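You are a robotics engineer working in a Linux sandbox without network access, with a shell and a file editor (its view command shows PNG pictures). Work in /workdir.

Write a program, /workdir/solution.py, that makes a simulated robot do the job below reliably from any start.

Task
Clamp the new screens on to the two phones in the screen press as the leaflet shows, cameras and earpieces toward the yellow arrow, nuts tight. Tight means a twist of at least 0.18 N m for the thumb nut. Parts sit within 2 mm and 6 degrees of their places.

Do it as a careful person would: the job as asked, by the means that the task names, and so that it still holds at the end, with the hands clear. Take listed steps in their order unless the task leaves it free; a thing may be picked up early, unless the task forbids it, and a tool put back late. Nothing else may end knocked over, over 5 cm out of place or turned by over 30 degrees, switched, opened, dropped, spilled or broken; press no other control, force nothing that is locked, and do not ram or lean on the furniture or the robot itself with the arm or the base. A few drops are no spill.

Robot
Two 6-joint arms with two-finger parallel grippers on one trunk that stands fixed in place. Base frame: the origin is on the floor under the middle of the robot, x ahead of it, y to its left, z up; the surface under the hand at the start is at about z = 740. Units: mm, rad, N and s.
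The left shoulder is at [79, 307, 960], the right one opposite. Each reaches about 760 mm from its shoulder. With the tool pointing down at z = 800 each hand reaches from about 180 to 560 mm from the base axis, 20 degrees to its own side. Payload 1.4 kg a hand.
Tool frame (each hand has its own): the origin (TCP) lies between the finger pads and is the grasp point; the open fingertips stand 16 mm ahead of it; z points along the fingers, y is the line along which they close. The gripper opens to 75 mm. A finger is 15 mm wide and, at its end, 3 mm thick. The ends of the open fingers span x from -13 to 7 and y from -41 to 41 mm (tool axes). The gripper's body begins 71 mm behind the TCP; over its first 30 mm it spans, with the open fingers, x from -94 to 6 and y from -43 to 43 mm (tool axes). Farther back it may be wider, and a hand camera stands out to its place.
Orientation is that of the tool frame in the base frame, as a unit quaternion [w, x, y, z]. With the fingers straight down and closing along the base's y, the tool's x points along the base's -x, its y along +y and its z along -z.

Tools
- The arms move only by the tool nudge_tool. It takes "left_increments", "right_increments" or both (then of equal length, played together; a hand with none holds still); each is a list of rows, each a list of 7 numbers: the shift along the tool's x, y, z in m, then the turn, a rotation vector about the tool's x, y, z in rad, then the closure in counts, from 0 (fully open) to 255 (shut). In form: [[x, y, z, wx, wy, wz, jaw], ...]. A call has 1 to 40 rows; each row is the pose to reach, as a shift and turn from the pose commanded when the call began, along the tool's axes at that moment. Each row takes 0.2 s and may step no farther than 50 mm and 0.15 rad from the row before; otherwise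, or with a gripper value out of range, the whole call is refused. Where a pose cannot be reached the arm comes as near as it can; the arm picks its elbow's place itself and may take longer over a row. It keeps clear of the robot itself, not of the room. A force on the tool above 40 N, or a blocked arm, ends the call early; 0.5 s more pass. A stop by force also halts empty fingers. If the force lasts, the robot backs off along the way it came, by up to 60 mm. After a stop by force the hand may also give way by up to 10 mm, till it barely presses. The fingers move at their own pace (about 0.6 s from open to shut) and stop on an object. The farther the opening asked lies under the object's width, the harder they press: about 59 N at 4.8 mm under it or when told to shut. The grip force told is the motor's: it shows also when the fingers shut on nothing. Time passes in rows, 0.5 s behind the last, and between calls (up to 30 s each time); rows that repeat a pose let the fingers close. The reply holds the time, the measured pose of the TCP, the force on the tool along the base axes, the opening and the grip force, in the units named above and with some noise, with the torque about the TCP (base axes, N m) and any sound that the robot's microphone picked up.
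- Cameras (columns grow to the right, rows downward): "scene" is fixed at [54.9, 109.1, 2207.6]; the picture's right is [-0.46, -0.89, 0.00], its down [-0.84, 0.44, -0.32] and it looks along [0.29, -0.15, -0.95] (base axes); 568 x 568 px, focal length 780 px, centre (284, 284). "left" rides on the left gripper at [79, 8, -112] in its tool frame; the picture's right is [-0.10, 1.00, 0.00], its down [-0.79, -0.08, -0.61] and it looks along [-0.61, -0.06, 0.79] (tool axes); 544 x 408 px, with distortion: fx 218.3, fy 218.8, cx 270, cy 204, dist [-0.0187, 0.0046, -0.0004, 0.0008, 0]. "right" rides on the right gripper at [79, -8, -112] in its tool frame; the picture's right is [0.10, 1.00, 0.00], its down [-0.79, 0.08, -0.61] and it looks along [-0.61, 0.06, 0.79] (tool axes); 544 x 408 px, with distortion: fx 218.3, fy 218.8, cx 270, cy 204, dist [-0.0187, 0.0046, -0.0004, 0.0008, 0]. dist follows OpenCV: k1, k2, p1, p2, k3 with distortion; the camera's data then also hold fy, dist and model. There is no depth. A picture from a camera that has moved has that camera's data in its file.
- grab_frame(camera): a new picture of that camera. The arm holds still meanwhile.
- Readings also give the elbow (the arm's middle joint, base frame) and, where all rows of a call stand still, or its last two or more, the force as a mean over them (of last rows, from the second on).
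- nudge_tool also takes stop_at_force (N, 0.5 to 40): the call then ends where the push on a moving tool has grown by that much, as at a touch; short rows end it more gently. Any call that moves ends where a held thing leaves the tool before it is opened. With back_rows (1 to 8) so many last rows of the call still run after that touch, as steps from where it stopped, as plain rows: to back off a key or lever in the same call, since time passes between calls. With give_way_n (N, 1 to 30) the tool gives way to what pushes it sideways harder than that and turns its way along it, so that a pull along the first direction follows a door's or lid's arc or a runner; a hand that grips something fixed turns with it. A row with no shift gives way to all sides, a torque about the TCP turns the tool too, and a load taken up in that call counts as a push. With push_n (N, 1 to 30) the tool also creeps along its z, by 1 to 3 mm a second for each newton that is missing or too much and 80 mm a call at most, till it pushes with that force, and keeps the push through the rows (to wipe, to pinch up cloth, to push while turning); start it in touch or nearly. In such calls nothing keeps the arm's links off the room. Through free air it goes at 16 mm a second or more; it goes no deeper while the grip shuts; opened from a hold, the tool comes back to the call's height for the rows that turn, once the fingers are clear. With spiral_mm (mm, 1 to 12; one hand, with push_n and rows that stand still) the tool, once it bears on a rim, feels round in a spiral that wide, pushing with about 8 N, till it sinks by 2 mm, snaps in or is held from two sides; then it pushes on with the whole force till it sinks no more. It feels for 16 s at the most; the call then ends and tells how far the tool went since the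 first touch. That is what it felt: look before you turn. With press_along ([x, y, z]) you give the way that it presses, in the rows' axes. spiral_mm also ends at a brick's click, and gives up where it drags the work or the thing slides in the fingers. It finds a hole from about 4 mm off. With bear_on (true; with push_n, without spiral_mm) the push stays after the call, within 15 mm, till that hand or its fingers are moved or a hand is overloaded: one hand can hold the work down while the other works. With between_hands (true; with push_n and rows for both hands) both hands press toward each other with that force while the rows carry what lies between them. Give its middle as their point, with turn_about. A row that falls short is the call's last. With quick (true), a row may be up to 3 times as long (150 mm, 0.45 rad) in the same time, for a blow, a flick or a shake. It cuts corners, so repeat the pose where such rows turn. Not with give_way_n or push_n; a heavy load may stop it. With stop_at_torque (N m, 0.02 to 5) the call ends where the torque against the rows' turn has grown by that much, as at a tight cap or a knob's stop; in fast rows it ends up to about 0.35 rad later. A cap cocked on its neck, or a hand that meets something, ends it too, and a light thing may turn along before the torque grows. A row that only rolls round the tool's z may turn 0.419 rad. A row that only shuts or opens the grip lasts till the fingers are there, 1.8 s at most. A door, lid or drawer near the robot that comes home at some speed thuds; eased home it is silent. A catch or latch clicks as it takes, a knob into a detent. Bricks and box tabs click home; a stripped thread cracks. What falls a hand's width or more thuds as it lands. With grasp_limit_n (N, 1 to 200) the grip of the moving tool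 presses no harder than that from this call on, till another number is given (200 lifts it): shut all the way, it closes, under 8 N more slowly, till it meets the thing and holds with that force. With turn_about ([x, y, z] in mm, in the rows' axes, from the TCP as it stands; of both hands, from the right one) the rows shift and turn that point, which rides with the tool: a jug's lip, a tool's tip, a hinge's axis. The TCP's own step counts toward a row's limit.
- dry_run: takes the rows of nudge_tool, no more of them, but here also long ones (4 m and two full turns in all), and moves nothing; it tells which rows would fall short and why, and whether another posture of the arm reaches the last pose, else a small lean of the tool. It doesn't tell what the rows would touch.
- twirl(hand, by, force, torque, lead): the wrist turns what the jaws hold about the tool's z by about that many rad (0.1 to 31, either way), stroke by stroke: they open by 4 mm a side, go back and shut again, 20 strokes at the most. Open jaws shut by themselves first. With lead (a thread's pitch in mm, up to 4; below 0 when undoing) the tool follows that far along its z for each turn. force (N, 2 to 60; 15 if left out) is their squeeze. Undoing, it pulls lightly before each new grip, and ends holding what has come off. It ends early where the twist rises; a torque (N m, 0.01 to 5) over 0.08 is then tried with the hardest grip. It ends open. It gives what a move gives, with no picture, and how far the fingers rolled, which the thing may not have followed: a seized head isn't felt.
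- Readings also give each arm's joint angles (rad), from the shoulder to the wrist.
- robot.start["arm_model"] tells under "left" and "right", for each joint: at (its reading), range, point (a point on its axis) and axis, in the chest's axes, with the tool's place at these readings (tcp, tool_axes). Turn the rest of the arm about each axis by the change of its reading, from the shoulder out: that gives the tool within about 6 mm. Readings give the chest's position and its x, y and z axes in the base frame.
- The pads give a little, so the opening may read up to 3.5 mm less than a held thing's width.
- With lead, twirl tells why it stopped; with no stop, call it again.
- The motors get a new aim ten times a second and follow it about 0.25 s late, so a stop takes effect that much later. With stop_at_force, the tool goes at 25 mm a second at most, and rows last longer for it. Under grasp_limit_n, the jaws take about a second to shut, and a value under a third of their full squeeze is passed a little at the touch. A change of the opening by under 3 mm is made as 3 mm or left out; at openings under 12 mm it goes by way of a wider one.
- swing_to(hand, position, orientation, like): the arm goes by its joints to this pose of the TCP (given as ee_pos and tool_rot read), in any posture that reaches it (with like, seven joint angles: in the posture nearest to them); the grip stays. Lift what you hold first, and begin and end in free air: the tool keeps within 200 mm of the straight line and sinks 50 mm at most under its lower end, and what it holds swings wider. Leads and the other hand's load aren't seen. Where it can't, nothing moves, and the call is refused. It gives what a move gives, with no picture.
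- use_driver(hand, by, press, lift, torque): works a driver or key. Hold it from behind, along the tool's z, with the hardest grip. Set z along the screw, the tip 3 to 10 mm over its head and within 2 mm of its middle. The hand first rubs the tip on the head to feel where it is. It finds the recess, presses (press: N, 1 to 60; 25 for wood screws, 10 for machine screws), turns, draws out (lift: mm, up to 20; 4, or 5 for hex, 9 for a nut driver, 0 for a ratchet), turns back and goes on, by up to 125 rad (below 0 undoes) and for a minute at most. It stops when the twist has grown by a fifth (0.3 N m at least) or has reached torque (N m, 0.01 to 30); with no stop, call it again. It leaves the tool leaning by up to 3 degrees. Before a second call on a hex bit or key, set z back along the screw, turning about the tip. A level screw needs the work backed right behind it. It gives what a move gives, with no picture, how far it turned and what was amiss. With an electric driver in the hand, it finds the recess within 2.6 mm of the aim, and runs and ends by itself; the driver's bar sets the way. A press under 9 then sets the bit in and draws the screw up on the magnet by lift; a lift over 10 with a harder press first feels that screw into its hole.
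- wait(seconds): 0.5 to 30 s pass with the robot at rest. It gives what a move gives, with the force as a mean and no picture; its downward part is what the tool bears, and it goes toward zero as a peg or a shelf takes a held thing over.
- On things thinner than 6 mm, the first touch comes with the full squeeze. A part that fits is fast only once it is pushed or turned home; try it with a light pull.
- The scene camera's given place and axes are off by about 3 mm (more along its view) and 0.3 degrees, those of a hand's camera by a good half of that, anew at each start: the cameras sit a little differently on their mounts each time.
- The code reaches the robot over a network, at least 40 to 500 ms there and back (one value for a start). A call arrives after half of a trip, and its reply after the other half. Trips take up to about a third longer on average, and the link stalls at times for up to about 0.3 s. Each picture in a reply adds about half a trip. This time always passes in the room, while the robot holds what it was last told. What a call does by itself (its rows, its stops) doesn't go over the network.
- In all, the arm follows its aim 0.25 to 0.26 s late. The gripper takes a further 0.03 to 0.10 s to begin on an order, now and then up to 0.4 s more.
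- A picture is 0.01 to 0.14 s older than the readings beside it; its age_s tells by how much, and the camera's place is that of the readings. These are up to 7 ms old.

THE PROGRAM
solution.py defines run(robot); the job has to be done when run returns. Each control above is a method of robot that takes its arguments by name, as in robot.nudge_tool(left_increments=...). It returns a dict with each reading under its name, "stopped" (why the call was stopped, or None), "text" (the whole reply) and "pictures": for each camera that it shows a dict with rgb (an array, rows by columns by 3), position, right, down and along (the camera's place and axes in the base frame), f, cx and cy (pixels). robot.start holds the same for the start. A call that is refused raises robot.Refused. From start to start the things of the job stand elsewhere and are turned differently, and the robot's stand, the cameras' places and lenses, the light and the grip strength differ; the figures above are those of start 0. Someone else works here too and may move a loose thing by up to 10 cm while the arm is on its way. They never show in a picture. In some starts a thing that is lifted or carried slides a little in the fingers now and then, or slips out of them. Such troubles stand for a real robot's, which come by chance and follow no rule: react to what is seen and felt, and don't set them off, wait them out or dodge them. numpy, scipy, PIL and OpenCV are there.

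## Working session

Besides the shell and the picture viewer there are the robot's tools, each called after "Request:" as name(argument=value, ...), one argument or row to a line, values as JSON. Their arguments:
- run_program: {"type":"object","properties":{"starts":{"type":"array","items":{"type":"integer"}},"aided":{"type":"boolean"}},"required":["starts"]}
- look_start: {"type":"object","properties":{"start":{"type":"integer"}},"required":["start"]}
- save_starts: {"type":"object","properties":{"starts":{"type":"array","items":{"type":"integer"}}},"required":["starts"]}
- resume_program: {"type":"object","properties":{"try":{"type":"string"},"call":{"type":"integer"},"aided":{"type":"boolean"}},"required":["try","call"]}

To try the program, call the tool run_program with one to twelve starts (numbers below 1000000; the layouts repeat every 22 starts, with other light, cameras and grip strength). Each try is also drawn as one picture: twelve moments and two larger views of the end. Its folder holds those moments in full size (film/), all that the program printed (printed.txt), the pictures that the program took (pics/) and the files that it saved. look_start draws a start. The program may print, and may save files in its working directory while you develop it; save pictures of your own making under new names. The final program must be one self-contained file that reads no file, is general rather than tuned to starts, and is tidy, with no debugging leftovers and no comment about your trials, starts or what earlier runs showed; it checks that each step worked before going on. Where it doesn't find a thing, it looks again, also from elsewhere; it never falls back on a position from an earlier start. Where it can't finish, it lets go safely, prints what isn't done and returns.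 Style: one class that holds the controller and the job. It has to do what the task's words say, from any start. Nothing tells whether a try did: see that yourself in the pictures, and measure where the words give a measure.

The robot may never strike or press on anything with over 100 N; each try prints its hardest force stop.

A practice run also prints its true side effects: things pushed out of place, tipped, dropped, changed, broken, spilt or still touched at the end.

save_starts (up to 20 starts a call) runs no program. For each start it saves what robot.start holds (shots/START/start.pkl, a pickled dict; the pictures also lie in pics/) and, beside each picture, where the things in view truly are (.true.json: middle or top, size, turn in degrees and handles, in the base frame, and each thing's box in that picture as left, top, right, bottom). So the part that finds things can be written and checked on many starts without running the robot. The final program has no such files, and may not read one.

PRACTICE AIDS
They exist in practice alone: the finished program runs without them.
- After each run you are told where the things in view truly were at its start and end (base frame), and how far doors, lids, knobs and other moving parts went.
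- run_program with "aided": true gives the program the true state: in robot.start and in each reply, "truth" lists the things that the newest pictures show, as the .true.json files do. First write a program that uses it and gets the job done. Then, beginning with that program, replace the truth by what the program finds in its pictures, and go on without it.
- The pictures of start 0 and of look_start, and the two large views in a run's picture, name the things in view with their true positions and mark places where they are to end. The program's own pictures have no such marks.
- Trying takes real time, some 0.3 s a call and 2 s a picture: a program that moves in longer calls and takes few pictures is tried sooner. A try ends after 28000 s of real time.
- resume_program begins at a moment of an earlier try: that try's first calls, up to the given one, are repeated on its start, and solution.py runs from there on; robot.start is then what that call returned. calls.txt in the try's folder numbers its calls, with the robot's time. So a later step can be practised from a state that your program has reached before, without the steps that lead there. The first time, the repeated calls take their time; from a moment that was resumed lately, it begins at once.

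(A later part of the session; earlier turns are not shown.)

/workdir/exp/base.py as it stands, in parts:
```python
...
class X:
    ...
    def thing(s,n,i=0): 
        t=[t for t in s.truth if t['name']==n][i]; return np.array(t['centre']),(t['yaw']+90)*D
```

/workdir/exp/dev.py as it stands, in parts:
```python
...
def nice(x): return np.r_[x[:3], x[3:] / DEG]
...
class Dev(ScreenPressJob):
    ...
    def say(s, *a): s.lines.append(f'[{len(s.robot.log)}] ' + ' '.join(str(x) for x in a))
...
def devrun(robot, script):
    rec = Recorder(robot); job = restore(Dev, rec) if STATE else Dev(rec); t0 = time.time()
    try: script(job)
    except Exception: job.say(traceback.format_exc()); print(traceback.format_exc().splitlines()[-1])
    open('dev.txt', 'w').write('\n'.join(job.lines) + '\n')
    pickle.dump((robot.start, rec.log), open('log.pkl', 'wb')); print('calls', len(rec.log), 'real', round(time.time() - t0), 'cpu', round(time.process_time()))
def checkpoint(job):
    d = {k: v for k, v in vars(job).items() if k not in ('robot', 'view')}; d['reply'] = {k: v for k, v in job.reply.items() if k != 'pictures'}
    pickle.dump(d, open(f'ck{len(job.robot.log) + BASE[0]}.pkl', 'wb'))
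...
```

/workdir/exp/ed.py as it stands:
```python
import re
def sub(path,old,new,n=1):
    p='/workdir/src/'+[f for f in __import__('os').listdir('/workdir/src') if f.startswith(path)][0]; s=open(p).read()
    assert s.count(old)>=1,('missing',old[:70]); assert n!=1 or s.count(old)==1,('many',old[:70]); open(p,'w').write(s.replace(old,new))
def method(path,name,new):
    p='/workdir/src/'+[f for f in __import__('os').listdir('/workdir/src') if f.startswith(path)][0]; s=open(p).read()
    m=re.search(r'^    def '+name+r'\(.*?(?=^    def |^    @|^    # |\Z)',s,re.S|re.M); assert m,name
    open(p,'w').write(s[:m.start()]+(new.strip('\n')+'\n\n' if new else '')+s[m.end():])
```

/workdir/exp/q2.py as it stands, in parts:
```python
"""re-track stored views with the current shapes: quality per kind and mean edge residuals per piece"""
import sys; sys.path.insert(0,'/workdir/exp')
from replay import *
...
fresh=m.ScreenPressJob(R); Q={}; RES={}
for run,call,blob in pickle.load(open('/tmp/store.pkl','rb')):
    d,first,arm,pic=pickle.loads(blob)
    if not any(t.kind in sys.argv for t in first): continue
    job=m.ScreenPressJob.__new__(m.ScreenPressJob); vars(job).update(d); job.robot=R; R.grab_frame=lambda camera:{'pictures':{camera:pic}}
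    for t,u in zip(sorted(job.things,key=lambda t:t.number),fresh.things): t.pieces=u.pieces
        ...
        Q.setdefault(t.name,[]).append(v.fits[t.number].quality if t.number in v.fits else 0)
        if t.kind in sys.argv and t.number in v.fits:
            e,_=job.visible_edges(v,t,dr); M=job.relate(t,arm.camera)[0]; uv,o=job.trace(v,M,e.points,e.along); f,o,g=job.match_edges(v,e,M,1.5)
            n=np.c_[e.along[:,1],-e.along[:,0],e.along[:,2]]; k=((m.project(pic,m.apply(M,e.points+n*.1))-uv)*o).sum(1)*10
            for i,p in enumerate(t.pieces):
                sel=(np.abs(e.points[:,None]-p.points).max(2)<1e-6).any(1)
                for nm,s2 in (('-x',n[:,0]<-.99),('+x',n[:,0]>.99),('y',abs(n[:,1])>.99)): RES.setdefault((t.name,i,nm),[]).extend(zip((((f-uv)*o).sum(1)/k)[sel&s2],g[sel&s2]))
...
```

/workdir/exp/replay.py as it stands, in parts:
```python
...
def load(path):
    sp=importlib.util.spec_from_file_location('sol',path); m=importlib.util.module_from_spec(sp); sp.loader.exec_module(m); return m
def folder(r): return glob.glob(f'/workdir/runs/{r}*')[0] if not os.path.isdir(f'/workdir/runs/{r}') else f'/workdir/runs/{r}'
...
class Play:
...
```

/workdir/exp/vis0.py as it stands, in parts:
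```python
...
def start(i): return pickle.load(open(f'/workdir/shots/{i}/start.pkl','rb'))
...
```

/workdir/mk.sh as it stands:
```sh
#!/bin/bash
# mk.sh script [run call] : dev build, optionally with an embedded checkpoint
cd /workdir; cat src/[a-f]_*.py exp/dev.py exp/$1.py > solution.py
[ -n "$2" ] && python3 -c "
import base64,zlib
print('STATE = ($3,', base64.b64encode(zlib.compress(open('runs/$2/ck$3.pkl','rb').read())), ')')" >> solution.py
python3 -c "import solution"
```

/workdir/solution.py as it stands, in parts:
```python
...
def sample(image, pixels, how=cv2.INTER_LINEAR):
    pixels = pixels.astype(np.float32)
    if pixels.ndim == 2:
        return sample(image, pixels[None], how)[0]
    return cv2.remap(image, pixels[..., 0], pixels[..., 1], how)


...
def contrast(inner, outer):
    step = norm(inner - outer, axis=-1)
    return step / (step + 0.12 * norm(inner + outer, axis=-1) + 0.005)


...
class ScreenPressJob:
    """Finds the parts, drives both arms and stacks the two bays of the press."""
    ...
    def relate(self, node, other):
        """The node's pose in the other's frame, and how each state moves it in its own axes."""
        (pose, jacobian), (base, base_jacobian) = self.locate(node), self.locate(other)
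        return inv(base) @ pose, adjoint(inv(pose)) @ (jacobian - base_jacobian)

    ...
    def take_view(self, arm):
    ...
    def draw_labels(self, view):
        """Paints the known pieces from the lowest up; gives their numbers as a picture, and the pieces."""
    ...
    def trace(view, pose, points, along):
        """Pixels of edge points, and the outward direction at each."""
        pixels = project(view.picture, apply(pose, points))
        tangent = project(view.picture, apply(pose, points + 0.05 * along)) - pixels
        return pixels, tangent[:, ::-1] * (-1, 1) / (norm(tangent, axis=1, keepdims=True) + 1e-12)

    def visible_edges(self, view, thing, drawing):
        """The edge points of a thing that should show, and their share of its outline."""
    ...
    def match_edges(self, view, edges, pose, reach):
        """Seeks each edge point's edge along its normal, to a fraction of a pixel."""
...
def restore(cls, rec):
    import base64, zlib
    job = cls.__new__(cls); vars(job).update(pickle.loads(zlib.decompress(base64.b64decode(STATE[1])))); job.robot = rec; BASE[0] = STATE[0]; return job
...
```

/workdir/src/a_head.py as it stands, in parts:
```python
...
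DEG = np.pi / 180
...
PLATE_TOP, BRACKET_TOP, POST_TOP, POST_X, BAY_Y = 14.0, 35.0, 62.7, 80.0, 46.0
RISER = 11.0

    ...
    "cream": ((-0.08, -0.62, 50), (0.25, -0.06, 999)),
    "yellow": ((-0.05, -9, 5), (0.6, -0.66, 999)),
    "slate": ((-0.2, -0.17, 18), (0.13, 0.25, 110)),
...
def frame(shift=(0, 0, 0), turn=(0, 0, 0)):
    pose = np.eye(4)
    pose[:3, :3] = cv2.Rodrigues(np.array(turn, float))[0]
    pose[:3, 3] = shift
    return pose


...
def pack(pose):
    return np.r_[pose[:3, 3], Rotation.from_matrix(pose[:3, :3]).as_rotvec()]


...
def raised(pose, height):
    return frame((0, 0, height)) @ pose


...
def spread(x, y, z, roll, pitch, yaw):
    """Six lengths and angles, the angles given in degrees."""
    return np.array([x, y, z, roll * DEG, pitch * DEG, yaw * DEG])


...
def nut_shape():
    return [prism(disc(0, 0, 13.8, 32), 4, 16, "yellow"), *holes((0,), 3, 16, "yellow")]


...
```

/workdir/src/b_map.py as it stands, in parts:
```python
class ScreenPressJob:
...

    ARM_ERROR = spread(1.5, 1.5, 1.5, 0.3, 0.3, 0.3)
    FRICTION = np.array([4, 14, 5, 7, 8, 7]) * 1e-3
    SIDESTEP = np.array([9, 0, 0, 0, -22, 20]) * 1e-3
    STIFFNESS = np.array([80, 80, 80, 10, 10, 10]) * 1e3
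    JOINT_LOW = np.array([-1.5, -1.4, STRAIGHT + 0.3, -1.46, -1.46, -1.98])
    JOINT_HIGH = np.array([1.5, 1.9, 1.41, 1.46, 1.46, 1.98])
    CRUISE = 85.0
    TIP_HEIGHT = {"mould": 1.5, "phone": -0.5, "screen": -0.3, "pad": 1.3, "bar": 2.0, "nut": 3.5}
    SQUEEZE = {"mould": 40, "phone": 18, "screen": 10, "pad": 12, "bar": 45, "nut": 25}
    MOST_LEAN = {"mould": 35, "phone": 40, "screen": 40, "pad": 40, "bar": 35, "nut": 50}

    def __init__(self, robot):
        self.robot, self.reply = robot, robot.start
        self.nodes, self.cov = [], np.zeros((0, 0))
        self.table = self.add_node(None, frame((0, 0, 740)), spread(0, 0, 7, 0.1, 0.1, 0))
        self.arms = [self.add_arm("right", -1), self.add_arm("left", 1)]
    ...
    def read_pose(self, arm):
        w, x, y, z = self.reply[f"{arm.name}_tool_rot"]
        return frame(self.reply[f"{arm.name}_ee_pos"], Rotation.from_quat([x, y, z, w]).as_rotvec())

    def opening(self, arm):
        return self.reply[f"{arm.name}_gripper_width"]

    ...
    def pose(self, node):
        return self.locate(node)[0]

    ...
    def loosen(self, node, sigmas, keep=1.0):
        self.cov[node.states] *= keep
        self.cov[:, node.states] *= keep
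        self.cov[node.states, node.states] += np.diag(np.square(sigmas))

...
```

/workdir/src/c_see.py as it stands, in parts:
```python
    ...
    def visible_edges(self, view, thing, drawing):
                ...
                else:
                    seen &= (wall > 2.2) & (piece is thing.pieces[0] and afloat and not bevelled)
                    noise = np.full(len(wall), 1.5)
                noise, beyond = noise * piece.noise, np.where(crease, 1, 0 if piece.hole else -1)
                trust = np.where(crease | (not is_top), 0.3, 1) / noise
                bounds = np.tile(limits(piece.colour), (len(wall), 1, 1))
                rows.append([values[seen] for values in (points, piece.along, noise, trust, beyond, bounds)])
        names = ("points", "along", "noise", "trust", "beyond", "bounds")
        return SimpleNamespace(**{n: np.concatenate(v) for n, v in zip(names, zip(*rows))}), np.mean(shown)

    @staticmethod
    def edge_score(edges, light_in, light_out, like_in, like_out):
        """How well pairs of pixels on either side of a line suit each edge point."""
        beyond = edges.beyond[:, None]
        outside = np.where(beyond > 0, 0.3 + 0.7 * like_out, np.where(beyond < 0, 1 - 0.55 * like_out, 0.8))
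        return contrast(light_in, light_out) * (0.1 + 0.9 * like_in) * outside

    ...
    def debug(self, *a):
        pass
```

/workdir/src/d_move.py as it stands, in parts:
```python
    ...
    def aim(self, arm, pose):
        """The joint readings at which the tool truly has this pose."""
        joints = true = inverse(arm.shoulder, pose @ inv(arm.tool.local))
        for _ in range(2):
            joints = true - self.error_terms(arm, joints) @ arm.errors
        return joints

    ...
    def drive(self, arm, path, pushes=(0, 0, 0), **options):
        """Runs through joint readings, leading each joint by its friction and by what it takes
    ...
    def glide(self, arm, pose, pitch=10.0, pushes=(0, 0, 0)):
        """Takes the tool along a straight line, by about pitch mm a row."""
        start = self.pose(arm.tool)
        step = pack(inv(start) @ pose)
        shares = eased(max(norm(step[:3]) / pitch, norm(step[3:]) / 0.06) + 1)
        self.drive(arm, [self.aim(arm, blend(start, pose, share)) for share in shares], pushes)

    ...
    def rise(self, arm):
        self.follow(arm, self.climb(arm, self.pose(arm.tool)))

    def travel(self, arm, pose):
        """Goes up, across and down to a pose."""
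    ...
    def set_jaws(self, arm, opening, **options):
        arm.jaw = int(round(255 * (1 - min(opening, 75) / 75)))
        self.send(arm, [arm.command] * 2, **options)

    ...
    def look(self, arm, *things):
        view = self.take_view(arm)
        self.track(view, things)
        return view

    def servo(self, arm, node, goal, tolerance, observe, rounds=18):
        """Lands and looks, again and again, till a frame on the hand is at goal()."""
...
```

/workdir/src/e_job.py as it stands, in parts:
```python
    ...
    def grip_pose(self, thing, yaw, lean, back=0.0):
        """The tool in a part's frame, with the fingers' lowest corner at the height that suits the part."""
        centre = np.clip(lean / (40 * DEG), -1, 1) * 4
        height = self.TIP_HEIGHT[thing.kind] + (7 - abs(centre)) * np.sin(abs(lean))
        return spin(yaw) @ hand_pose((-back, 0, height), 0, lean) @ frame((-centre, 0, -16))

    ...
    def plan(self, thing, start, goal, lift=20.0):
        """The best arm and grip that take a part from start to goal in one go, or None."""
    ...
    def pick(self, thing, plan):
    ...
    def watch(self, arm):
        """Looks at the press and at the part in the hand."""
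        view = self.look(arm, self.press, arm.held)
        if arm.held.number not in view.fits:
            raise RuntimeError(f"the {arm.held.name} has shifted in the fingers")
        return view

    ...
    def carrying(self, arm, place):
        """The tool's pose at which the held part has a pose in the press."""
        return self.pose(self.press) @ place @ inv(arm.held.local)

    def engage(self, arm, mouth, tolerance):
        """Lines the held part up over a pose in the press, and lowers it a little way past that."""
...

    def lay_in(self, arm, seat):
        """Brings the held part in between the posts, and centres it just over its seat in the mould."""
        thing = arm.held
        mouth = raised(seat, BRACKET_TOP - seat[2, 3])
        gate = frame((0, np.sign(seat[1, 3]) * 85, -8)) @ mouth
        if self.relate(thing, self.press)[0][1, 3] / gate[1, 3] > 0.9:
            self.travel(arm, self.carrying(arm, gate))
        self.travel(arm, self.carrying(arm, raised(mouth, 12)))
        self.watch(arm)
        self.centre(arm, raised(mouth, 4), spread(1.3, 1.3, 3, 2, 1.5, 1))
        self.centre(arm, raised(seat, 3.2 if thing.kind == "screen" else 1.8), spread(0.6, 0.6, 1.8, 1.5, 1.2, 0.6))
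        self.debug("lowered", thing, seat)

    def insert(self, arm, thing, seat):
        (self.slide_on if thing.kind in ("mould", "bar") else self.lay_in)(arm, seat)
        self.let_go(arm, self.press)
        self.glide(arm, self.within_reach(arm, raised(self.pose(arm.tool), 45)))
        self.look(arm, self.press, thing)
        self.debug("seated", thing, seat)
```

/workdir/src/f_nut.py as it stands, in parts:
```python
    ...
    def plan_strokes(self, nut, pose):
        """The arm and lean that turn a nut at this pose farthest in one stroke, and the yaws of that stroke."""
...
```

View /workdir/v/a.png

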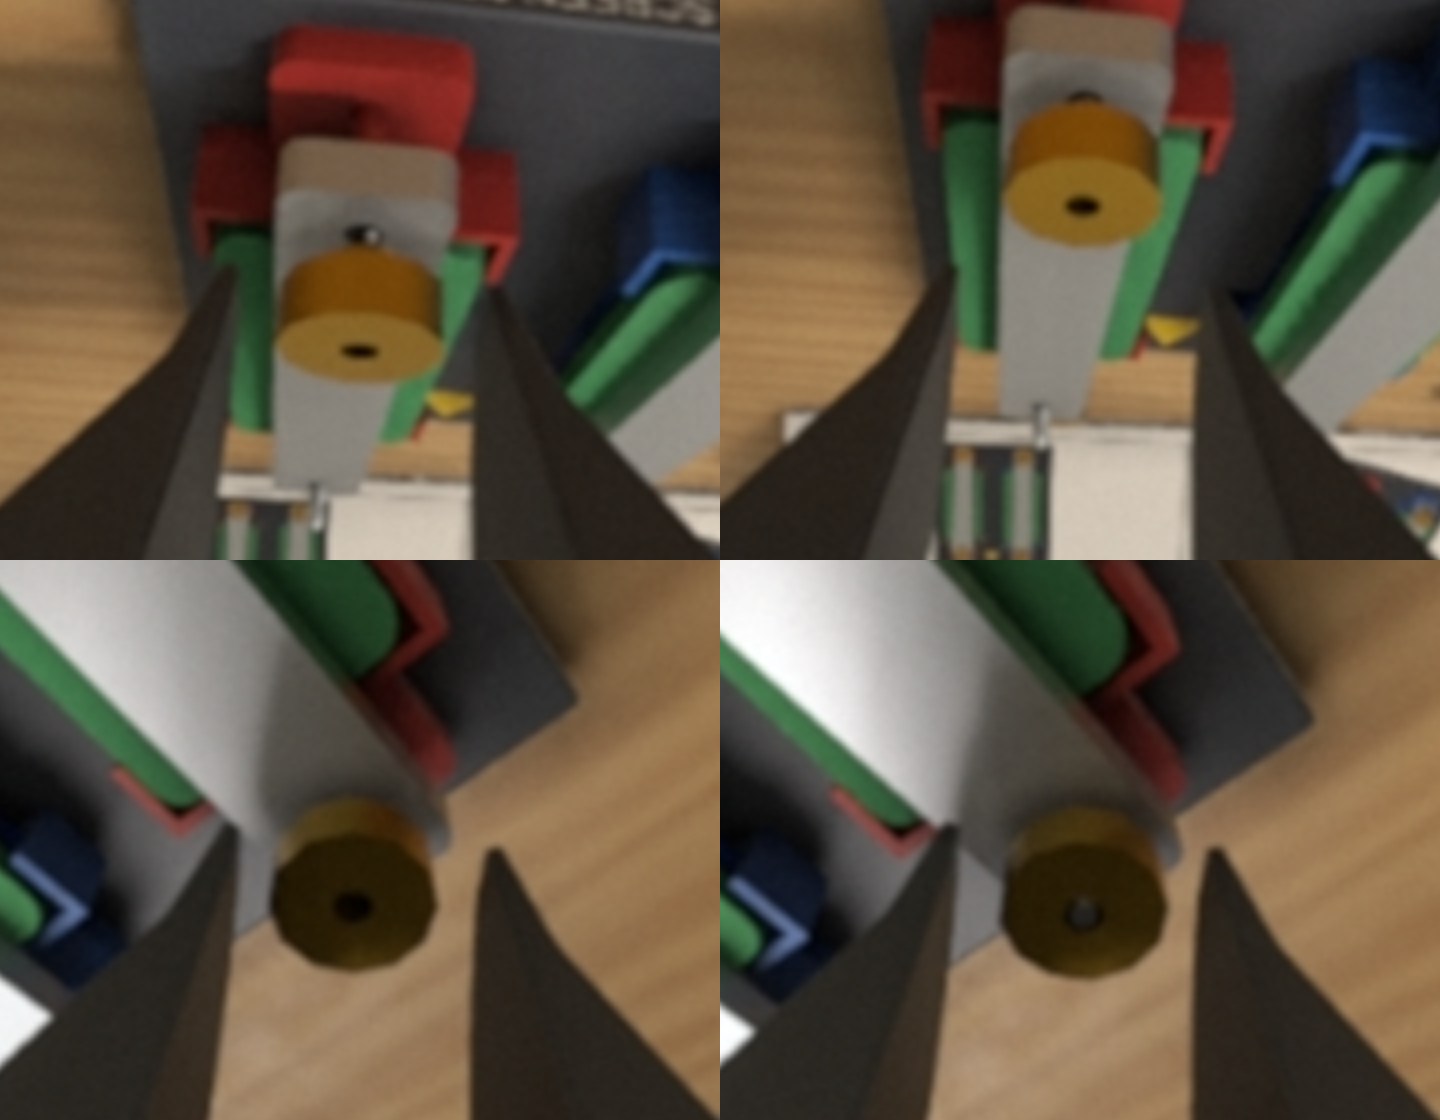

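```bash
cd /workdir && ls runs/022_start0/ | tr '\n' ' '; cat > /tmp/e.py <<'EOF'
import sys; sys.path.insert(0,'/workdir/exp')
from ed import *
sub('b_','"nut": 3.5}','"nut": 5.0}')
sub('a_','RISER = 11.0','RISER, THREAD_TOP, PITCH = 11.0, 54.4, 1.0')
sub('e_','''    def lay_in(''','''    def set_on(self, arm, seat):
        """Puts the held nut over its post, and lowers it on to the thread."""
        mouth = raised(seat, POST_TOP - seat[2, 3])
        self.travel(arm, self.carrying(arm, raised(mouth, 14)))
        self.watch(arm)
        self.engage(arm, mouth, spread(0.7, 0.7, 3, 2, 2, 30))
        self.glide(arm, self.carrying(arm, seat), 1.3, (0, 0, -1))
        self.watch(arm)
        self.debug("lowered", arm.held, seat)
        self.drive(arm, [arm.joints])

    def lay_in(''')
sub('e_','''(self.slide_on if thing.kind in ("mould", "bar") else self.lay_in)(arm, seat)''','''{"mould": self.slide_on, "bar": self.slide_on, "nut": self.set_on}.get(thing.kind, self.lay_in)(arm, seat)''')
EOF
python3 /tmp/e.py; cat > exp/x4.py <<'EOF'
def state(job, arm, tag):
    r = job.reply; lag = pack(arm.command @ inv(job.read_pose(arm)))[5]
    job.say(tag, f'lag {lag*1e3:.0f}', 'M', r[arm.name + '_moment'], 'grip', job.opening(arm), r[arm.name + '_grasp_force'], r['stopped'] or '', *[l for l in r['text'].splitlines() if 'sound' in l or 'hear' in l])
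    return r[arm.name + '_moment'][2]
def turn(job, t, x, goal):
    seat = frame((x, -46, 48.3))
    def place(): return job.pose(job.press) @ frame((x, -46, t.local[2, 3]))
    p = job.plan_strokes(t, place()); arm = p.arm; job.say('PLAN', p.lean / DEG, p.first / DEG, p.last / DEG)
    def tool(yaw): return place() @ job.grip_pose(t, yaw, p.lean)
    job.travel(arm, raised(tool(p.first), 25)); job.look(arm, job.press, t)
    job.servo(arm, arm.tool, lambda: tool(p.first), spread(2, 2, 1.5, 2, 2, 5), lambda: job.look(arm, job.press, t))
    for k in range(22):
        job.set_jaws(arm, 0, grasp_limit_n=18); yaw = p.first; m = 0
        while yaw > p.last + 0.01 and m < goal:
            to = max(p.last, yaw - (9 if t.local[2, 3] > 49.3 else 0.4 if m < 0.16 else 0.1))
            job.drive(arm, [job.aim(arm, tool(y)) for y in np.linspace(yaw, to, int((yaw - to) / 0.1) + 2)[1:]]); m = state(job, arm, f'turn {yaw - to:.2f}'); yaw = to
        job.set_jaws(arm, 42); t.local[2, 3] -= (p.first - yaw) / 2 / np.pi
        job.loosen(t, spread(0.3, 0.3, 0.3, 0.5, 0.5, 1))
        job.drive(arm, [job.aim(arm, tool(y)) for y in np.linspace(yaw, p.first, 24)])
        job.look(arm, job.press, t); job.say('NUT', t.local[:3, 3] - seat[:3, 3], 'off', nice(pack(inv(tool(p.first)) @ job.pose(arm.tool))))
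        if m >= goal: break
    checkpoint(job)
def script(job):
    a = [n for n in job.nuts if n.parent is job.press][0]
    t = min([n for n in job.nuts if n is not a], key=lambda t: job.pose(t)[1, 3])
    seat = frame((80, -46, THREAD_TOP))
    p = job.plan(t, job.pose(t), job.pose(job.press) @ seat, 22)
    job.pick(t, p); job.insert(p.arm, t, seat @ p.turn)
    turn(job, t, 80, 0.36); turn(job, a, -80, 0.36); turn(job, t, 80, 0.36); turn(job, a, -80, 0.36)
    job.rise(p.arm)
def run(robot): devrun(robot, script)
EOF
./mk.sh x4 022_start0 389
```

```text
calls.txt ck302.pkl ck317.pkl ck326.pkl ck335.pkl ck344.pkl ck353.pkl ck362.pkl ck371.pkl ck380.pkl ck389.pkl ck398.pkl ck407.pkl ck416.pkl ck425.pkl dev.txt film film.png log.pkl pics printed.txt solution.py 
```

Request:
resume_program(
  try="022_start0",
  call=389,
)

```text
start 0: the program ran to its end; ended at 793 s after 4 calls; force stops 0; side effects: none; picture: runs/023_start0/film.png
truly, at the start (base frame, mm): screen press middle [492.0, -148.0, 771.0], turned -97.0 degrees; blue phone mould middle [515.0, 20.0, 751.0], turned -92.0 degrees; screenless blue phone middle [349.0, 159.0, 754.0], turned -87.0 degrees; black phone screen middle [501.0, 168.0, 752.0], turned -87.0 degrees; pressure pad middle [340.0, 21.0, 744.0], turned -85.0 degrees; pressure bar middle [278.0, -133.0, 745.0], turned 0.0 degrees; red phone mould middle [524.0, -315.0, 751.0], turned -98.0 degrees; screenless red phone middle [429.0, -431.0, 754.0], turned -102.0 degrees; white phone screen middle [578.0, -463.0, 752.0], turned -102.0 degrees; pressure pad middle [341.0, -296.0, 744.0], turned -81.0 degrees; pressure bar middle [333.0, -136.0, 745.0], turned -3.0 degrees; thumb nut middle [665.0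, 45.0, 748.0], turned -115.0 degrees; thumb nut middle [646.0, -8.0, 748.0], turned -46.0 degrees; thumb nut middle [664.0, -205.0, 748.0], turned 51.0 degrees; thumb nut middle [657.0, -312.0, 748.0], turned 178.0 degrees; return box right front ear middle [368.0, 414.0, 742.0], turned to 0.0 degrees (shut 90.0, open 0.0)
truly, at the end (base frame, mm): screen press middle [492.0, -148.0, 771.0], turned -97.0 degrees; blue phone mould middle [496.0, -103.0, 765.0], turned -97.0 degrees; pressure pad middle [497.0, -103.0, 775.0], turned -97.0 degrees; pressure bar middle [497.0, -103.0, 783.0], turned -97.0 degrees; red phone mould middle [486.0, -195.0, 765.0], turned -97.0 degrees; pressure pad middle [486.0, -195.0, 775.0], turned -97.0 degrees; pressure bar middle [486.0, -194.0, 783.0], turned -97.0 degrees; thumb nut middle [665.0, 45.0, 748.0], turned -115.0 degrees; thumb nut middle [646.0, -8.0, 748.0], turned -46.0 degrees; thumb nut middle [664.0, -205.0, 748.0], turned 51.0 degrees; thumb nut middle [407.0, -185.0, 797.0], turned 14.0 degrees; leaflet middle [802.0, -142.0, 873.0], turned -92.0 degrees; return box right front ear middle [368.0, 414.0, 742.0], turned to 0.0 degrees (shut 90.0, open 0.0); return box inner wall middle [330.0, 547.0, 742.0], turned to 0.0 degrees (shut 90.0, open 0.0); green cable box middle [384.0, 315.0, 752.0], turned -95.0 degrees; return box wall top middle [352.0, 546.0, 742.0], turned to -0.0 degrees (shut 90.0, open 0.0)
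truly, parts that move: return box right front ear turns from 90 (shut) to 0 (open) degrees: 0 at the start, 0 to 0 on the way, 0 at the end; return box inner wall turns from 90 (shut) to 0 (open) degrees: 0 at the start, 0 to 0 on the way, 0 at the end; return box wall top turns from 90 (shut) to 0 (open) degrees: -0 at the start, -0 to -0 on the way, -0 at the end; return box front wall turns from 90 (shut) to 0 (open) degrees: -0 at the start, -0 to -0 on the way, -0 at the end
RuntimeError: the nut is not where it was
calls 4 real 8 cpu 1
```

```bash
cd /workdir && grep -v "^  \|drive" runs/023_start0/dev.txt | cut -c1-200 | tail; python3 exp/replay.py 023_start0 2 4 --zoom
```

```text
[0] PICK nut right lean 35 cost 35 [-4.5 -4.5 22.1] at [ 654.  -189.3  737.4]
[2]       see nut:0.99/1 bar:1.00/1 blumou:0.91/0 bar:1.00/0 
[4]       see bar:1.00/0 
[4]   cand nut [ 634. -198.    0.] 0.95 0.27 1
[4]   cand nut [625. -27.   0.] 0.82 0.15 1
[4] Traceback (most recent call last):
RuntimeError: the nut is not where it was

end RuntimeError('the nut is not where it was')
```

View /workdir/v/a.png

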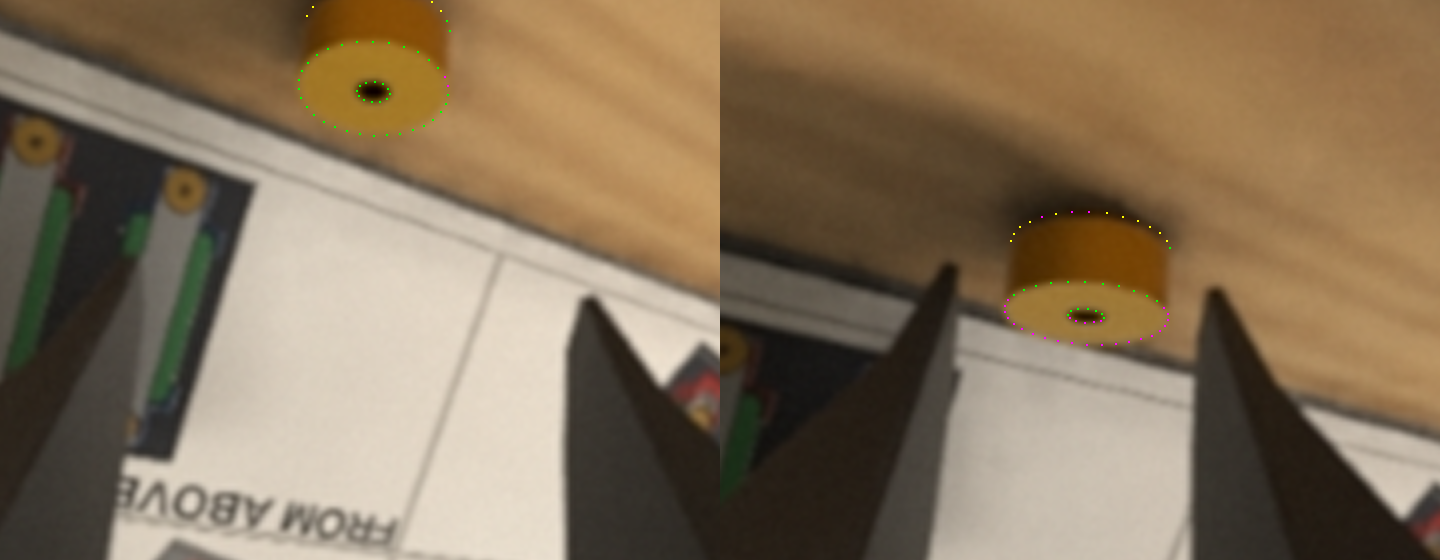

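```bash
cd /workdir && cat > exp/q1.py <<'EOF'
"""store the state before each tracked view of runs (replayed with the run's own program)"""
import sys; sys.path.insert(0,'/workdir/exp')
from replay import *
os.makedirs('/tmp/store',exist_ok=True); os.chdir('/tmp')
for run in sys.argv[1:]:
    m=load(folder(run)+'/solution.py'); m.checkpoint=lambda j:None; rb=Play(run); store=[]
    class J(m.Dev):
        def track(s,view,*a,**k):
            if a and a[0]:
                keep=[t.pieces for t in s.things]
                for t in s.things: t.pieces=None
                store.append((run,len(rb.log),pickle.dumps(({k:v for k,v in vars(s).items() if k not in('robot','view')}|{'reply':{**s.reply,'pictures':0}},a[0],view.arm,{**view.picture,'rgb':cv2.imencode('.png',view.picture['rgb'])[1]}))))
                for t,p in zip(s.things,keep): t.pieces=p
            super().track(view,*a,**k)
    try: m.script(m.restore(J,rb) if m.STATE else J(rb))
    except (End,RuntimeError) as e: pass
    pickle.dump(store,open(f'/tmp/store/{run}.pkl','wb')); print(run,len(store))
EOF
python3 - <<'EOF'
s=open('/workdir/exp/q2.py').read()
s=s.replace("in pickle.load(open('/tmp/store.pkl','rb')):","in (x for f in sorted(glob.glob('/tmp/store/*.pkl')) for x in pickle.load(open(f,'rb'))):")
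s=s.replace("    job=m.Screen","    pic['rgb']=cv2.imdecode(pic['rgb'],1)\n    job=m.Screen")
s=s.replace("        if t.kind in sys.argv and t.number in v.fits:","        if t.kind in sys.argv and Q[t.name][-1]<.66: print('low',run,call,t.name,round(Q[t.name][-1],2))\n        if t.kind in sys.argv and t.number in v.fits:")
s=s.replace("for i,p in enumerate(t.pieces):\n                sel=(np.abs(e.points[:,None]-p.points)","for i,p in [*enumerate(p.points for p in t.pieces),('under',t.pieces[0].points-(0,0,t.pieces[0].top-t.pieces[0].bottom))]:\n                sel=(np.abs(e.points[:,None]-p)").replace(".99",".9")
open('/workdir/exp/q2.py','w').write(s)
EOF
rm /tmp/store.pkl; python3 exp/q1.py 020_start0 020_start17 021_start0 022_start0 023_start0
sed -i 's/(0.6, -0.66, 999)/(0.6, -0.56, 999)/' src/a_head.py; ./mk.sh x1; python3 exp/q2.py nut 2>&1 | grep -v Warn; python3 exp/t2.py 013
```

```text
True
020_start0 113
True
020_start17 40
021_start0 19
022_start0 34
023_start0 2
low 022_start0 7 nut 0.63
nut 55 [0.63 0.72 0.8  0.98]
press 43 [0.   0.   0.94 1.  ]
('nut', 0, '-x') 220 good 0.97 off -0.11
('nut', 0, '+x') 215 good 0.61 off -0.13
('nut', 0, 'y') 336 good 0.88 off -0.08
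('nut', 1, '-x') 110 good 1.00 off -0.28
('nut', 1, '+x') 110 good 1.00 off -0.33
('nut', 1, 'y') 220 good 0.99 off -0.28
('nut', 'under', '-x') 117 good 0.88 off -1.06
('nut', 'under', '+x') 64 good 0.62 off -0.60
('nut', 'under', 'y') 146 good 0.53 off -0.42
013_start0 0 5 5 5 5 4 4  | abs (-10+8j) -1.4deg z 1 res 0.7 [] missing [] 4s
013_start17 0 5 5 5 5 3 3  | abs (-9+7j) -1.3deg z 2 res 0.5 [] missing [] 5s
013_start19 0 5 5 5 5 4  | abs (5+2j) -0.2deg z -2 res 0.6 [] missing [] 4s
```

```bash
cd /workdir && sed -i 's/prism(disc(0, 0, 13.8, 32), 4, 16, "yellow"), \*holes((0,), 3, 16/prism(disc(0, 0, 13.65, 32), 4.8, 16, "yellow"), *holes((0,), 3.3, 16/' src/a_head.py; ./mk.sh x1; python3 exp/q2.py nut 2>&1 | grep -v Warn; python3 exp/q2.py screen pad bar mould 2>&1 | grep -v "Warn\|^("; sed -i 's/^    a = \[n for n in job.nuts if n.parent/    for n in job.nuts: n.pieces = nut_shape()\n&/' exp/x4.py;  ./mk.sh x4 022_start0 389
```

```text
low 022_start0 7 nut 0.64
nut 55 [0.64 0.72 0.82 0.99]
press 43 [0.   0.   0.94 1.  ]
('nut', 0, '-x') 220 good 0.97 off 0.01
('nut', 0, '+x') 216 good 0.62 off 0.03
('nut', 0, 'y') 336 good 0.87 off 0.04
('nut', 1, '-x') 110 good 0.98 off -0.03
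('nut', 1, '+x') 110 good 1.00 off -0.04
('nut', 1, 'y') 220 good 0.99 off 0.01
('nut', 'under', '-x') 117 good 0.89 off -0.05
('nut', 'under', '+x') 64 good 0.59 off -0.16
('nut', 'under', 'y') 145 good 0.57 off -0.01
red mould 25 [0.93 0.95 0.98 0.99]
press 74 [0.   0.   0.89 0.95]
blue mould 27 [0.71 0.76 0.87 0.93]
white screen 9 [0.96 0.97 1.   1.  ]
black screen 10 [0.71 0.71 0.87 0.94]
pad 20 [0.78 0.82 0.98 1.  ]
bar 21 [0.97 0.97 1.   1.  ]
```

Request:
resume_program(
  try="022_start0",
  call=389,
)

```text
start 0: the program ran to its end; ended at 799 s after 8 calls; force stops 0; side effects: none; picture: runs/024_start0/film.png
truly, at the start (base frame, mm): screen press middle [492.0, -148.0, 771.0], turned -97.0 degrees; blue phone mould middle [515.0, 20.0, 751.0], turned -92.0 degrees; screenless blue phone middle [349.0, 159.0, 754.0], turned -87.0 degrees; black phone screen middle [501.0, 168.0, 752.0], turned -87.0 degrees; pressure pad middle [340.0, 21.0, 744.0], turned -85.0 degrees; pressure bar middle [278.0, -133.0, 745.0], turned 0.0 degrees; red phone mould middle [524.0, -315.0, 751.0], turned -98.0 degrees; screenless red phone middle [429.0, -431.0, 754.0], turned -102.0 degrees; white phone screen middle [578.0, -463.0, 752.0], turned -102.0 degrees; pressure pad middle [341.0, -296.0, 744.0], turned -81.0 degrees; pressure bar middle [333.0, -136.0, 745.0], turned -3.0 degrees; thumb nut middle [665.0, 45.0, 748.0], turned -115.0 degrees; thumb nut middle [646.0, -8.0, 748.0], turned -46.0 degrees; thumb nut middle [664.0, -205.0, 748.0], turned 51.0 degrees; thumb nut middle [657.0, -312.0, 748.0], turned 178.0 degrees; return box right front ear middle [368.0, 414.0, 742.0], turned to 0.0 degrees (shut 90.0, open 0.0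)
truly, at the end (base frame, mm): screen press middle [492.0, -148.0, 771.0], turned -97.0 degrees; blue phone mould middle [496.0, -103.0, 765.0], turned -97.0 degrees; pressure pad middle [497.0, -103.0, 775.0], turned -97.0 degrees; pressure bar middle [497.0, -103.0, 783.0], turned -97.0 degrees; red phone mould middle [486.0, -195.0, 765.0], turned -97.0 degrees; pressure pad middle [486.0, -195.0, 775.0], turned -97.0 degrees; pressure bar middle [486.0, -194.0, 783.0], turned -97.0 degrees; thumb nut middle [665.0, 45.0, 748.0], turned -115.0 degrees; thumb nut middle [646.0, -8.0, 748.0], turned -46.0 degrees; thumb nut middle [664.0, -205.0, 748.0], turned 51.0 degrees; thumb nut middle [407.0, -185.0, 797.0], turned 14.0 degrees; leaflet middle [802.0, -142.0, 873.0], turned -92.0 degrees; return box right front ear middle [368.0, 414.0, 742.0], turned to 0.0 degrees (shut 90.0, open 0.0); return box inner wall middle [330.0, 547.0, 742.0], turned to 0.0 degrees (shut 90.0, open 0.0); green cable box middle [384.0, 315.0, 752.0], turned -95.0 degrees; return box wall top middle [352.0, 546.0, 742.0], turned to -0.0 degrees (shut 90.0, open 0.0)
truly, parts that move: return box right front ear turns from 90 (shut) to 0 (open) degrees: 0 at the start, 0 to 0 on the way, 0 at the end; return box inner wall turns from 90 (shut) to 0 (open) degrees: 0 at the start, 0 to 0 on the way, 0 at the end; return box wall top turns from 90 (shut) to 0 (open) degrees: -0 at the start, -0 to -0 on the way, -0 at the end; return box front wall turns from 90 (shut) to 0 (open) degrees: -0 at the start, -0 to -0 on the way, -0 at the end
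RuntimeError: the nut is not where it was
calls 8 real 14 cpu 1
```

```bash
cd /workdir && grep -v "^  \|drive" runs/024_start0/dev.txt | cut -c1-200 | tail; python3 exp/q1.py 024_start0; cat > exp/q3.py <<'EOF'
"""details of one stored view: q3.py run call"""
import sys; sys.path.insert(0,'/workdir/exp')
from replay import *
m=load('/workdir/solution.py'); np.set_printoptions(precision=2)
class R: start=pickle.load(open('/workdir/shots/0/start.pkl','rb')); log=[]
fresh=m.ScreenPressJob(R)
for run,call,blob in pickle.load(open(f'/tmp/store/{sys.argv[1]}.pkl','rb')):
    if call!=int(sys.argv[2]): continue
    d,first,arm,pic=pickle.loads(blob); pic['rgb']=cv2.imdecode(pic['rgb'],1)
    job=m.ScreenPressJob.__new__(m.ScreenPressJob); vars(job).update(d); job.robot=R; R.grab_frame=lambda camera:{'pictures':{camera:pic}}
    for t,u in zip(sorted(job.things,key=lambda t:t.number),fresh.things): t.pieces=u.pieces
    v=job.take_view(arm); job.track(v,first); dr=job.draw_labels(v); t=first[-1]; print(arm.gains)
    e,_=job.visible_edges(v,t,dr); M=job.relate(t,arm.camera)[0]; uv,o=job.trace(v,M,e.points,e.along); f,o,g=job.match_edges(v,e,M,1.5)
    li,lo=[m.sample(v.light,uv+k*o) for k in(-1.5,1.5)]; ti,to=[m.sample(v.tints,uv+k*o) for k in(-1.5,1.5)]
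    for i in np.where(~g)[0][::2]: print(e.points[i],e.beyond[i],f'{m.contrast(li[i],lo[i]):.2f}',ti[i],to[i],f'{((f-uv)*o).sum(1)[i]:.1f}')
EOF
python3 exp/q3.py 024_start0 8
```

```text
[2]       see nut:0.99/0 bar:1.00/0 blumou:0.92/0 bar:1.00/0 nut:0.66/0 
[4]       see nut:0.76/0 bar:1.00/0 
[4]    servo tool [-1.1 -0.2 -2.4  0.1 -0.1 -0.1] 3.0
[6]       see nut:0.73/0 bar:0.88/0 
[6]    servo tool [-1.3 -1.  -1.2  0.4 -0.2 -0.1] 1.5
[8]       see bar:1.00/0 
[8]   cand nut [ 634. -201.    0.] 1.00 0.45 14
[8] Traceback (most recent call last):
RuntimeError: the nut is not where it was

024_start0 4
[0.89 0.92 0.97]
[13.58  1.34 16.  ] -1 0.70 [ 0.16 -0.4   1.22] [ 0.04 -0.07  1.29] 0.2
[12.04  6.43 16.  ] -1 0.70 [ 0.15 -0.39  1.22] [ 0.04 -0.05  1.29] -0.1
[ 8.66 10.55 16.  ] -1 0.73 [ 0.17 -0.42  1.22] [ 0.04 -0.07  1.29] 0.7
[ 3.96 13.06 16.  ] -1 0.57 [ 0.18 -0.48  1.21] [ 0.08 -0.15  1.21] -0.3
[-1.34 13.58 16.  ] -1 0.75 [ 0.18 -0.49  1.21] [ 0.13 -0.22  1.14] 0.4
[-6.43 12.04 16.  ] -1 0.44 [ 0.19 -0.54  1.21] [ 0.19 -0.35  1.2 ] -0.2
[-13.06   3.96  16.  ] 1 0.69 [ 0.2  -0.56  1.2 ] [ 0.25 -0.48  1.15] -0.2
[  8.66 -10.55  16.  ] 1 0.81 [ 0.18 -0.5   1.19] [ 0.17 -0.29  1.08] -0.1
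[12.04 -6.43 16.  ] -1 0.59 [ 0.18 -0.48  1.19] [ 0.07 -0.12  1.2 ] -0.5
[13.58 -1.34 16.  ] -1 0.68 [ 0.16 -0.4   1.22] [ 0.04 -0.07  1.28] 0.3
[ 2.33  2.33 16.  ] 0 0.87 [ 0.18 -0.5   1.21] [ 0.32 -1.13  0.93] 0.0
```

```bash
cd /workdir && cat > /tmp/e.py <<'EOF'
import sys; sys.path.insert(0,'/workdir/exp')
from ed import *
sub('c_','''        return SimpleNamespace(**{n: np.concatenate(v) for n, v in zip(names, zip(*rows))}), np.mean(shown)
''','''        edges = SimpleNamespace(**{name: np.concatenate(values) for name, values in zip(names, zip(*rows))})
        rays = inv(pose)[:3, 3] - edges.points
        edges.sheen = 0.1 + 0.7 * (1 - np.abs(rays[:, 2:]) / norm(rays, axis=1, keepdims=True)) ** 2
        return edges, np.mean(shown)
''')
sub('c_','''* (0.1 + 0.9 * like_in) * outside''','''* (edges.sheen + (1 - edges.sheen) * like_in) * outside''')
sub('c_','''on either side of a line suit each edge point."""''','''on either side of a line suit each edge point; colours pale at low angles."""''')
EOF
python3 /tmp/e.py; ./mk.sh x1; python3 exp/q2.py nut screen pad bar mould phone 2>&1 | grep -v "Warn\|^("; python3 exp/t2.py 013 011_start15;  ./mk.sh x4 022_start0 389
```

```text
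red mould 25 [0.94 0.95 0.98 0.99]
press 138 [0.   0.   0.92 0.98]
blue mould 27 [0.85 0.93 0.96 0.98]
red phone 20 [0.8  0.85 0.89 0.93]
blue phone 21 [0.9  0.93 0.94 0.98]
white screen 9 [0.96 0.98 1.   1.  ]
black screen 10 [0.79 0.79 0.94 0.96]
pad 20 [0.76 0.81 0.98 1.  ]
bar 21 [0.97 0.97 1.   1.  ]
nut 59 [0.77 0.81 0.9  1.  ]Traceback (most recent call last):
  File "/workdir/exp/t2.py", line 40, in <module>
    for f in sorted(glob.glob(f'/workdir/runs/{a}'+('*' if 'start' not in a else ''))): one(f.split('/')[-1],'-v' in sys.argv,draw)
                                                                                        ~~~^^^^^^^^^^^^^^^^^^^^^^^^^^^^^^^^^^^^^^^^
  File "/workdir/exp/t2.py", line 19, in one
    if job.opening(arm[0])>74: job.fit_fingers(v)
                               ~~~~~~~~~~~~~~~^^^
  File "/workdir/solution.py", line 624, in fit_fingers
    fit = self.fit(whole, edges, start, jacobian @ self.cov @ jacobian.T + np.diag([1, 1, 1, 0, 0, 0]))
  File "/workdir/solution.py", line 562, in fit
    else self.best_shift(view, edges, pose, np.clip(2.5 * doubt, 6, 30)))
         ~~~~~~~~~~~~~~~^^^^^^^^^^^^^^^^^^^^^^^^^^^^^^^^^^^^^^^^^^^^^^^^
  File "/workdir/solution.py", line 522, in best_shift
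    score = self.edge_score(some, *[sample(view.light, at) for at in sides],
                            *[belongs(sample(view.tints, at), some.bounds[:, None]) for at in sides])
  File "/workdir/solution.py", line 512, in edge_score
    return contrast(light_in, light_out) * (edges.sheen + (1 - edges.sheen) * like_in) * outside
                                            ^^^^^^^^^^^
AttributeError: 'types.SimpleNamespace' object has no attribute 'sheen'
```

Request:
resume_program(
  try="022_start0",
  call=389,
)

```text
start 0: the program ran to its end; ended at 1930 s after 560 calls; force stops 0; side effects: sp bar1 is still touched; picture: runs/025_start0/film.png
truly, at the start (base frame, mm): screen press middle [492.0, -148.0, 771.0], turned -97.0 degrees; blue phone mould middle [515.0, 20.0, 751.0], turned -92.0 degrees; screenless blue phone middle [349.0, 159.0, 754.0], turned -87.0 degrees; black phone screen middle [501.0, 168.0, 752.0], turned -87.0 degrees; pressure pad middle [340.0, 21.0, 744.0], turned -85.0 degrees; pressure bar middle [278.0, -133.0, 745.0], turned 0.0 degrees; red phone mould middle [524.0, -315.0, 751.0], turned -98.0 degrees; screenless red phone middle [429.0, -431.0, 754.0], turned -102.0 degrees; white phone screen middle [578.0, -463.0, 752.0], turned -102.0 degrees; pressure pad middle [341.0, -296.0, 744.0], turned -81.0 degrees; pressure bar middle [333.0, -136.0, 745.0], turned -3.0 degrees; thumb nut middle [665.0, 45.0, 748.0], turned -115.0 degrees; thumb nut middle [646.0, -8.0, 748.0], turned -46.0 degrees; thumb nut middle [664.0, -205.0, 748.0], turned 51.0 degrees; thumb nut middle [657.0, -312.0, 748.0], turned 178.0 degrees; return box right front ear middle [368.0, 414.0, 742.0], turned to 0.0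 degrees (shut 90.0, open 0.0)
truly, at the end (base frame, mm): screen press middle [492.0, -148.0, 771.0], turned -97.0 degrees; blue phone mould middle [497.0, -103.0, 765.0], turned -97.0 degrees; black phone screen middle [497.0, -103.0, 770.0], turned -97.0 degrees; pressure pad middle [497.0, -103.0, 775.0], turned -97.0 degrees; pressure bar middle [497.0, -103.0, 783.0], turned -97.0 degrees; red phone mould middle [486.0, -195.0, 765.0], turned -97.0 degrees; screenless red phone middle [486.0, -194.0, 765.0], turned -97.0 degrees; white phone screen middle [486.0, -195.0, 770.0], turned -97.0 degrees; pressure pad middle [486.0, -195.0, 774.0], turned -97.0 degrees; pressure bar middle [487.0, -195.0, 783.0], turned -97.0 degrees; thumb nut middle [665.0, 45.0, 748.0], turned -115.0 degrees; thumb nut middle [646.0, -8.0, 748.0], turned -46.0 degrees; thumb nut middle [566.0, -204.0, 796.0], turned -121.0 degrees; thumb nut middle [407.0, -185.0, 796.0], turned -168.0 degrees; return box right front ear middle [368.0, 414.0, 742.0], turned to 0.0 degrees (shut 90.0, open 0.0); return box inner wall middle [330.0, 547.0, 742.0], turned to 0.0 degrees (shut 90.0, open 0.0)
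truly, parts that move: return box right front ear turns from 90 (shut) to 0 (open) degrees: 0 at the start, 0 to 0 on the way, 0 at the end; return box inner wall turns from 90 (shut) to 0 (open) degrees: 0 at the start, 0 to 0 on the way, 0 at the end; return box wall top turns from 90 (shut) to 0 (open) degrees: -0 at the start, -0 to -0 on the way, -0 at the end; return box front wall turns from 90 (shut) to 0 (open) degrees: -0 at the start, -0 to -0 on the way, -0 at the end
RuntimeError: stopped in row 2 (right hand): the held thing left the tool; the commanded pose is now the measured one
calls 560 real 2750 cpu 13
```

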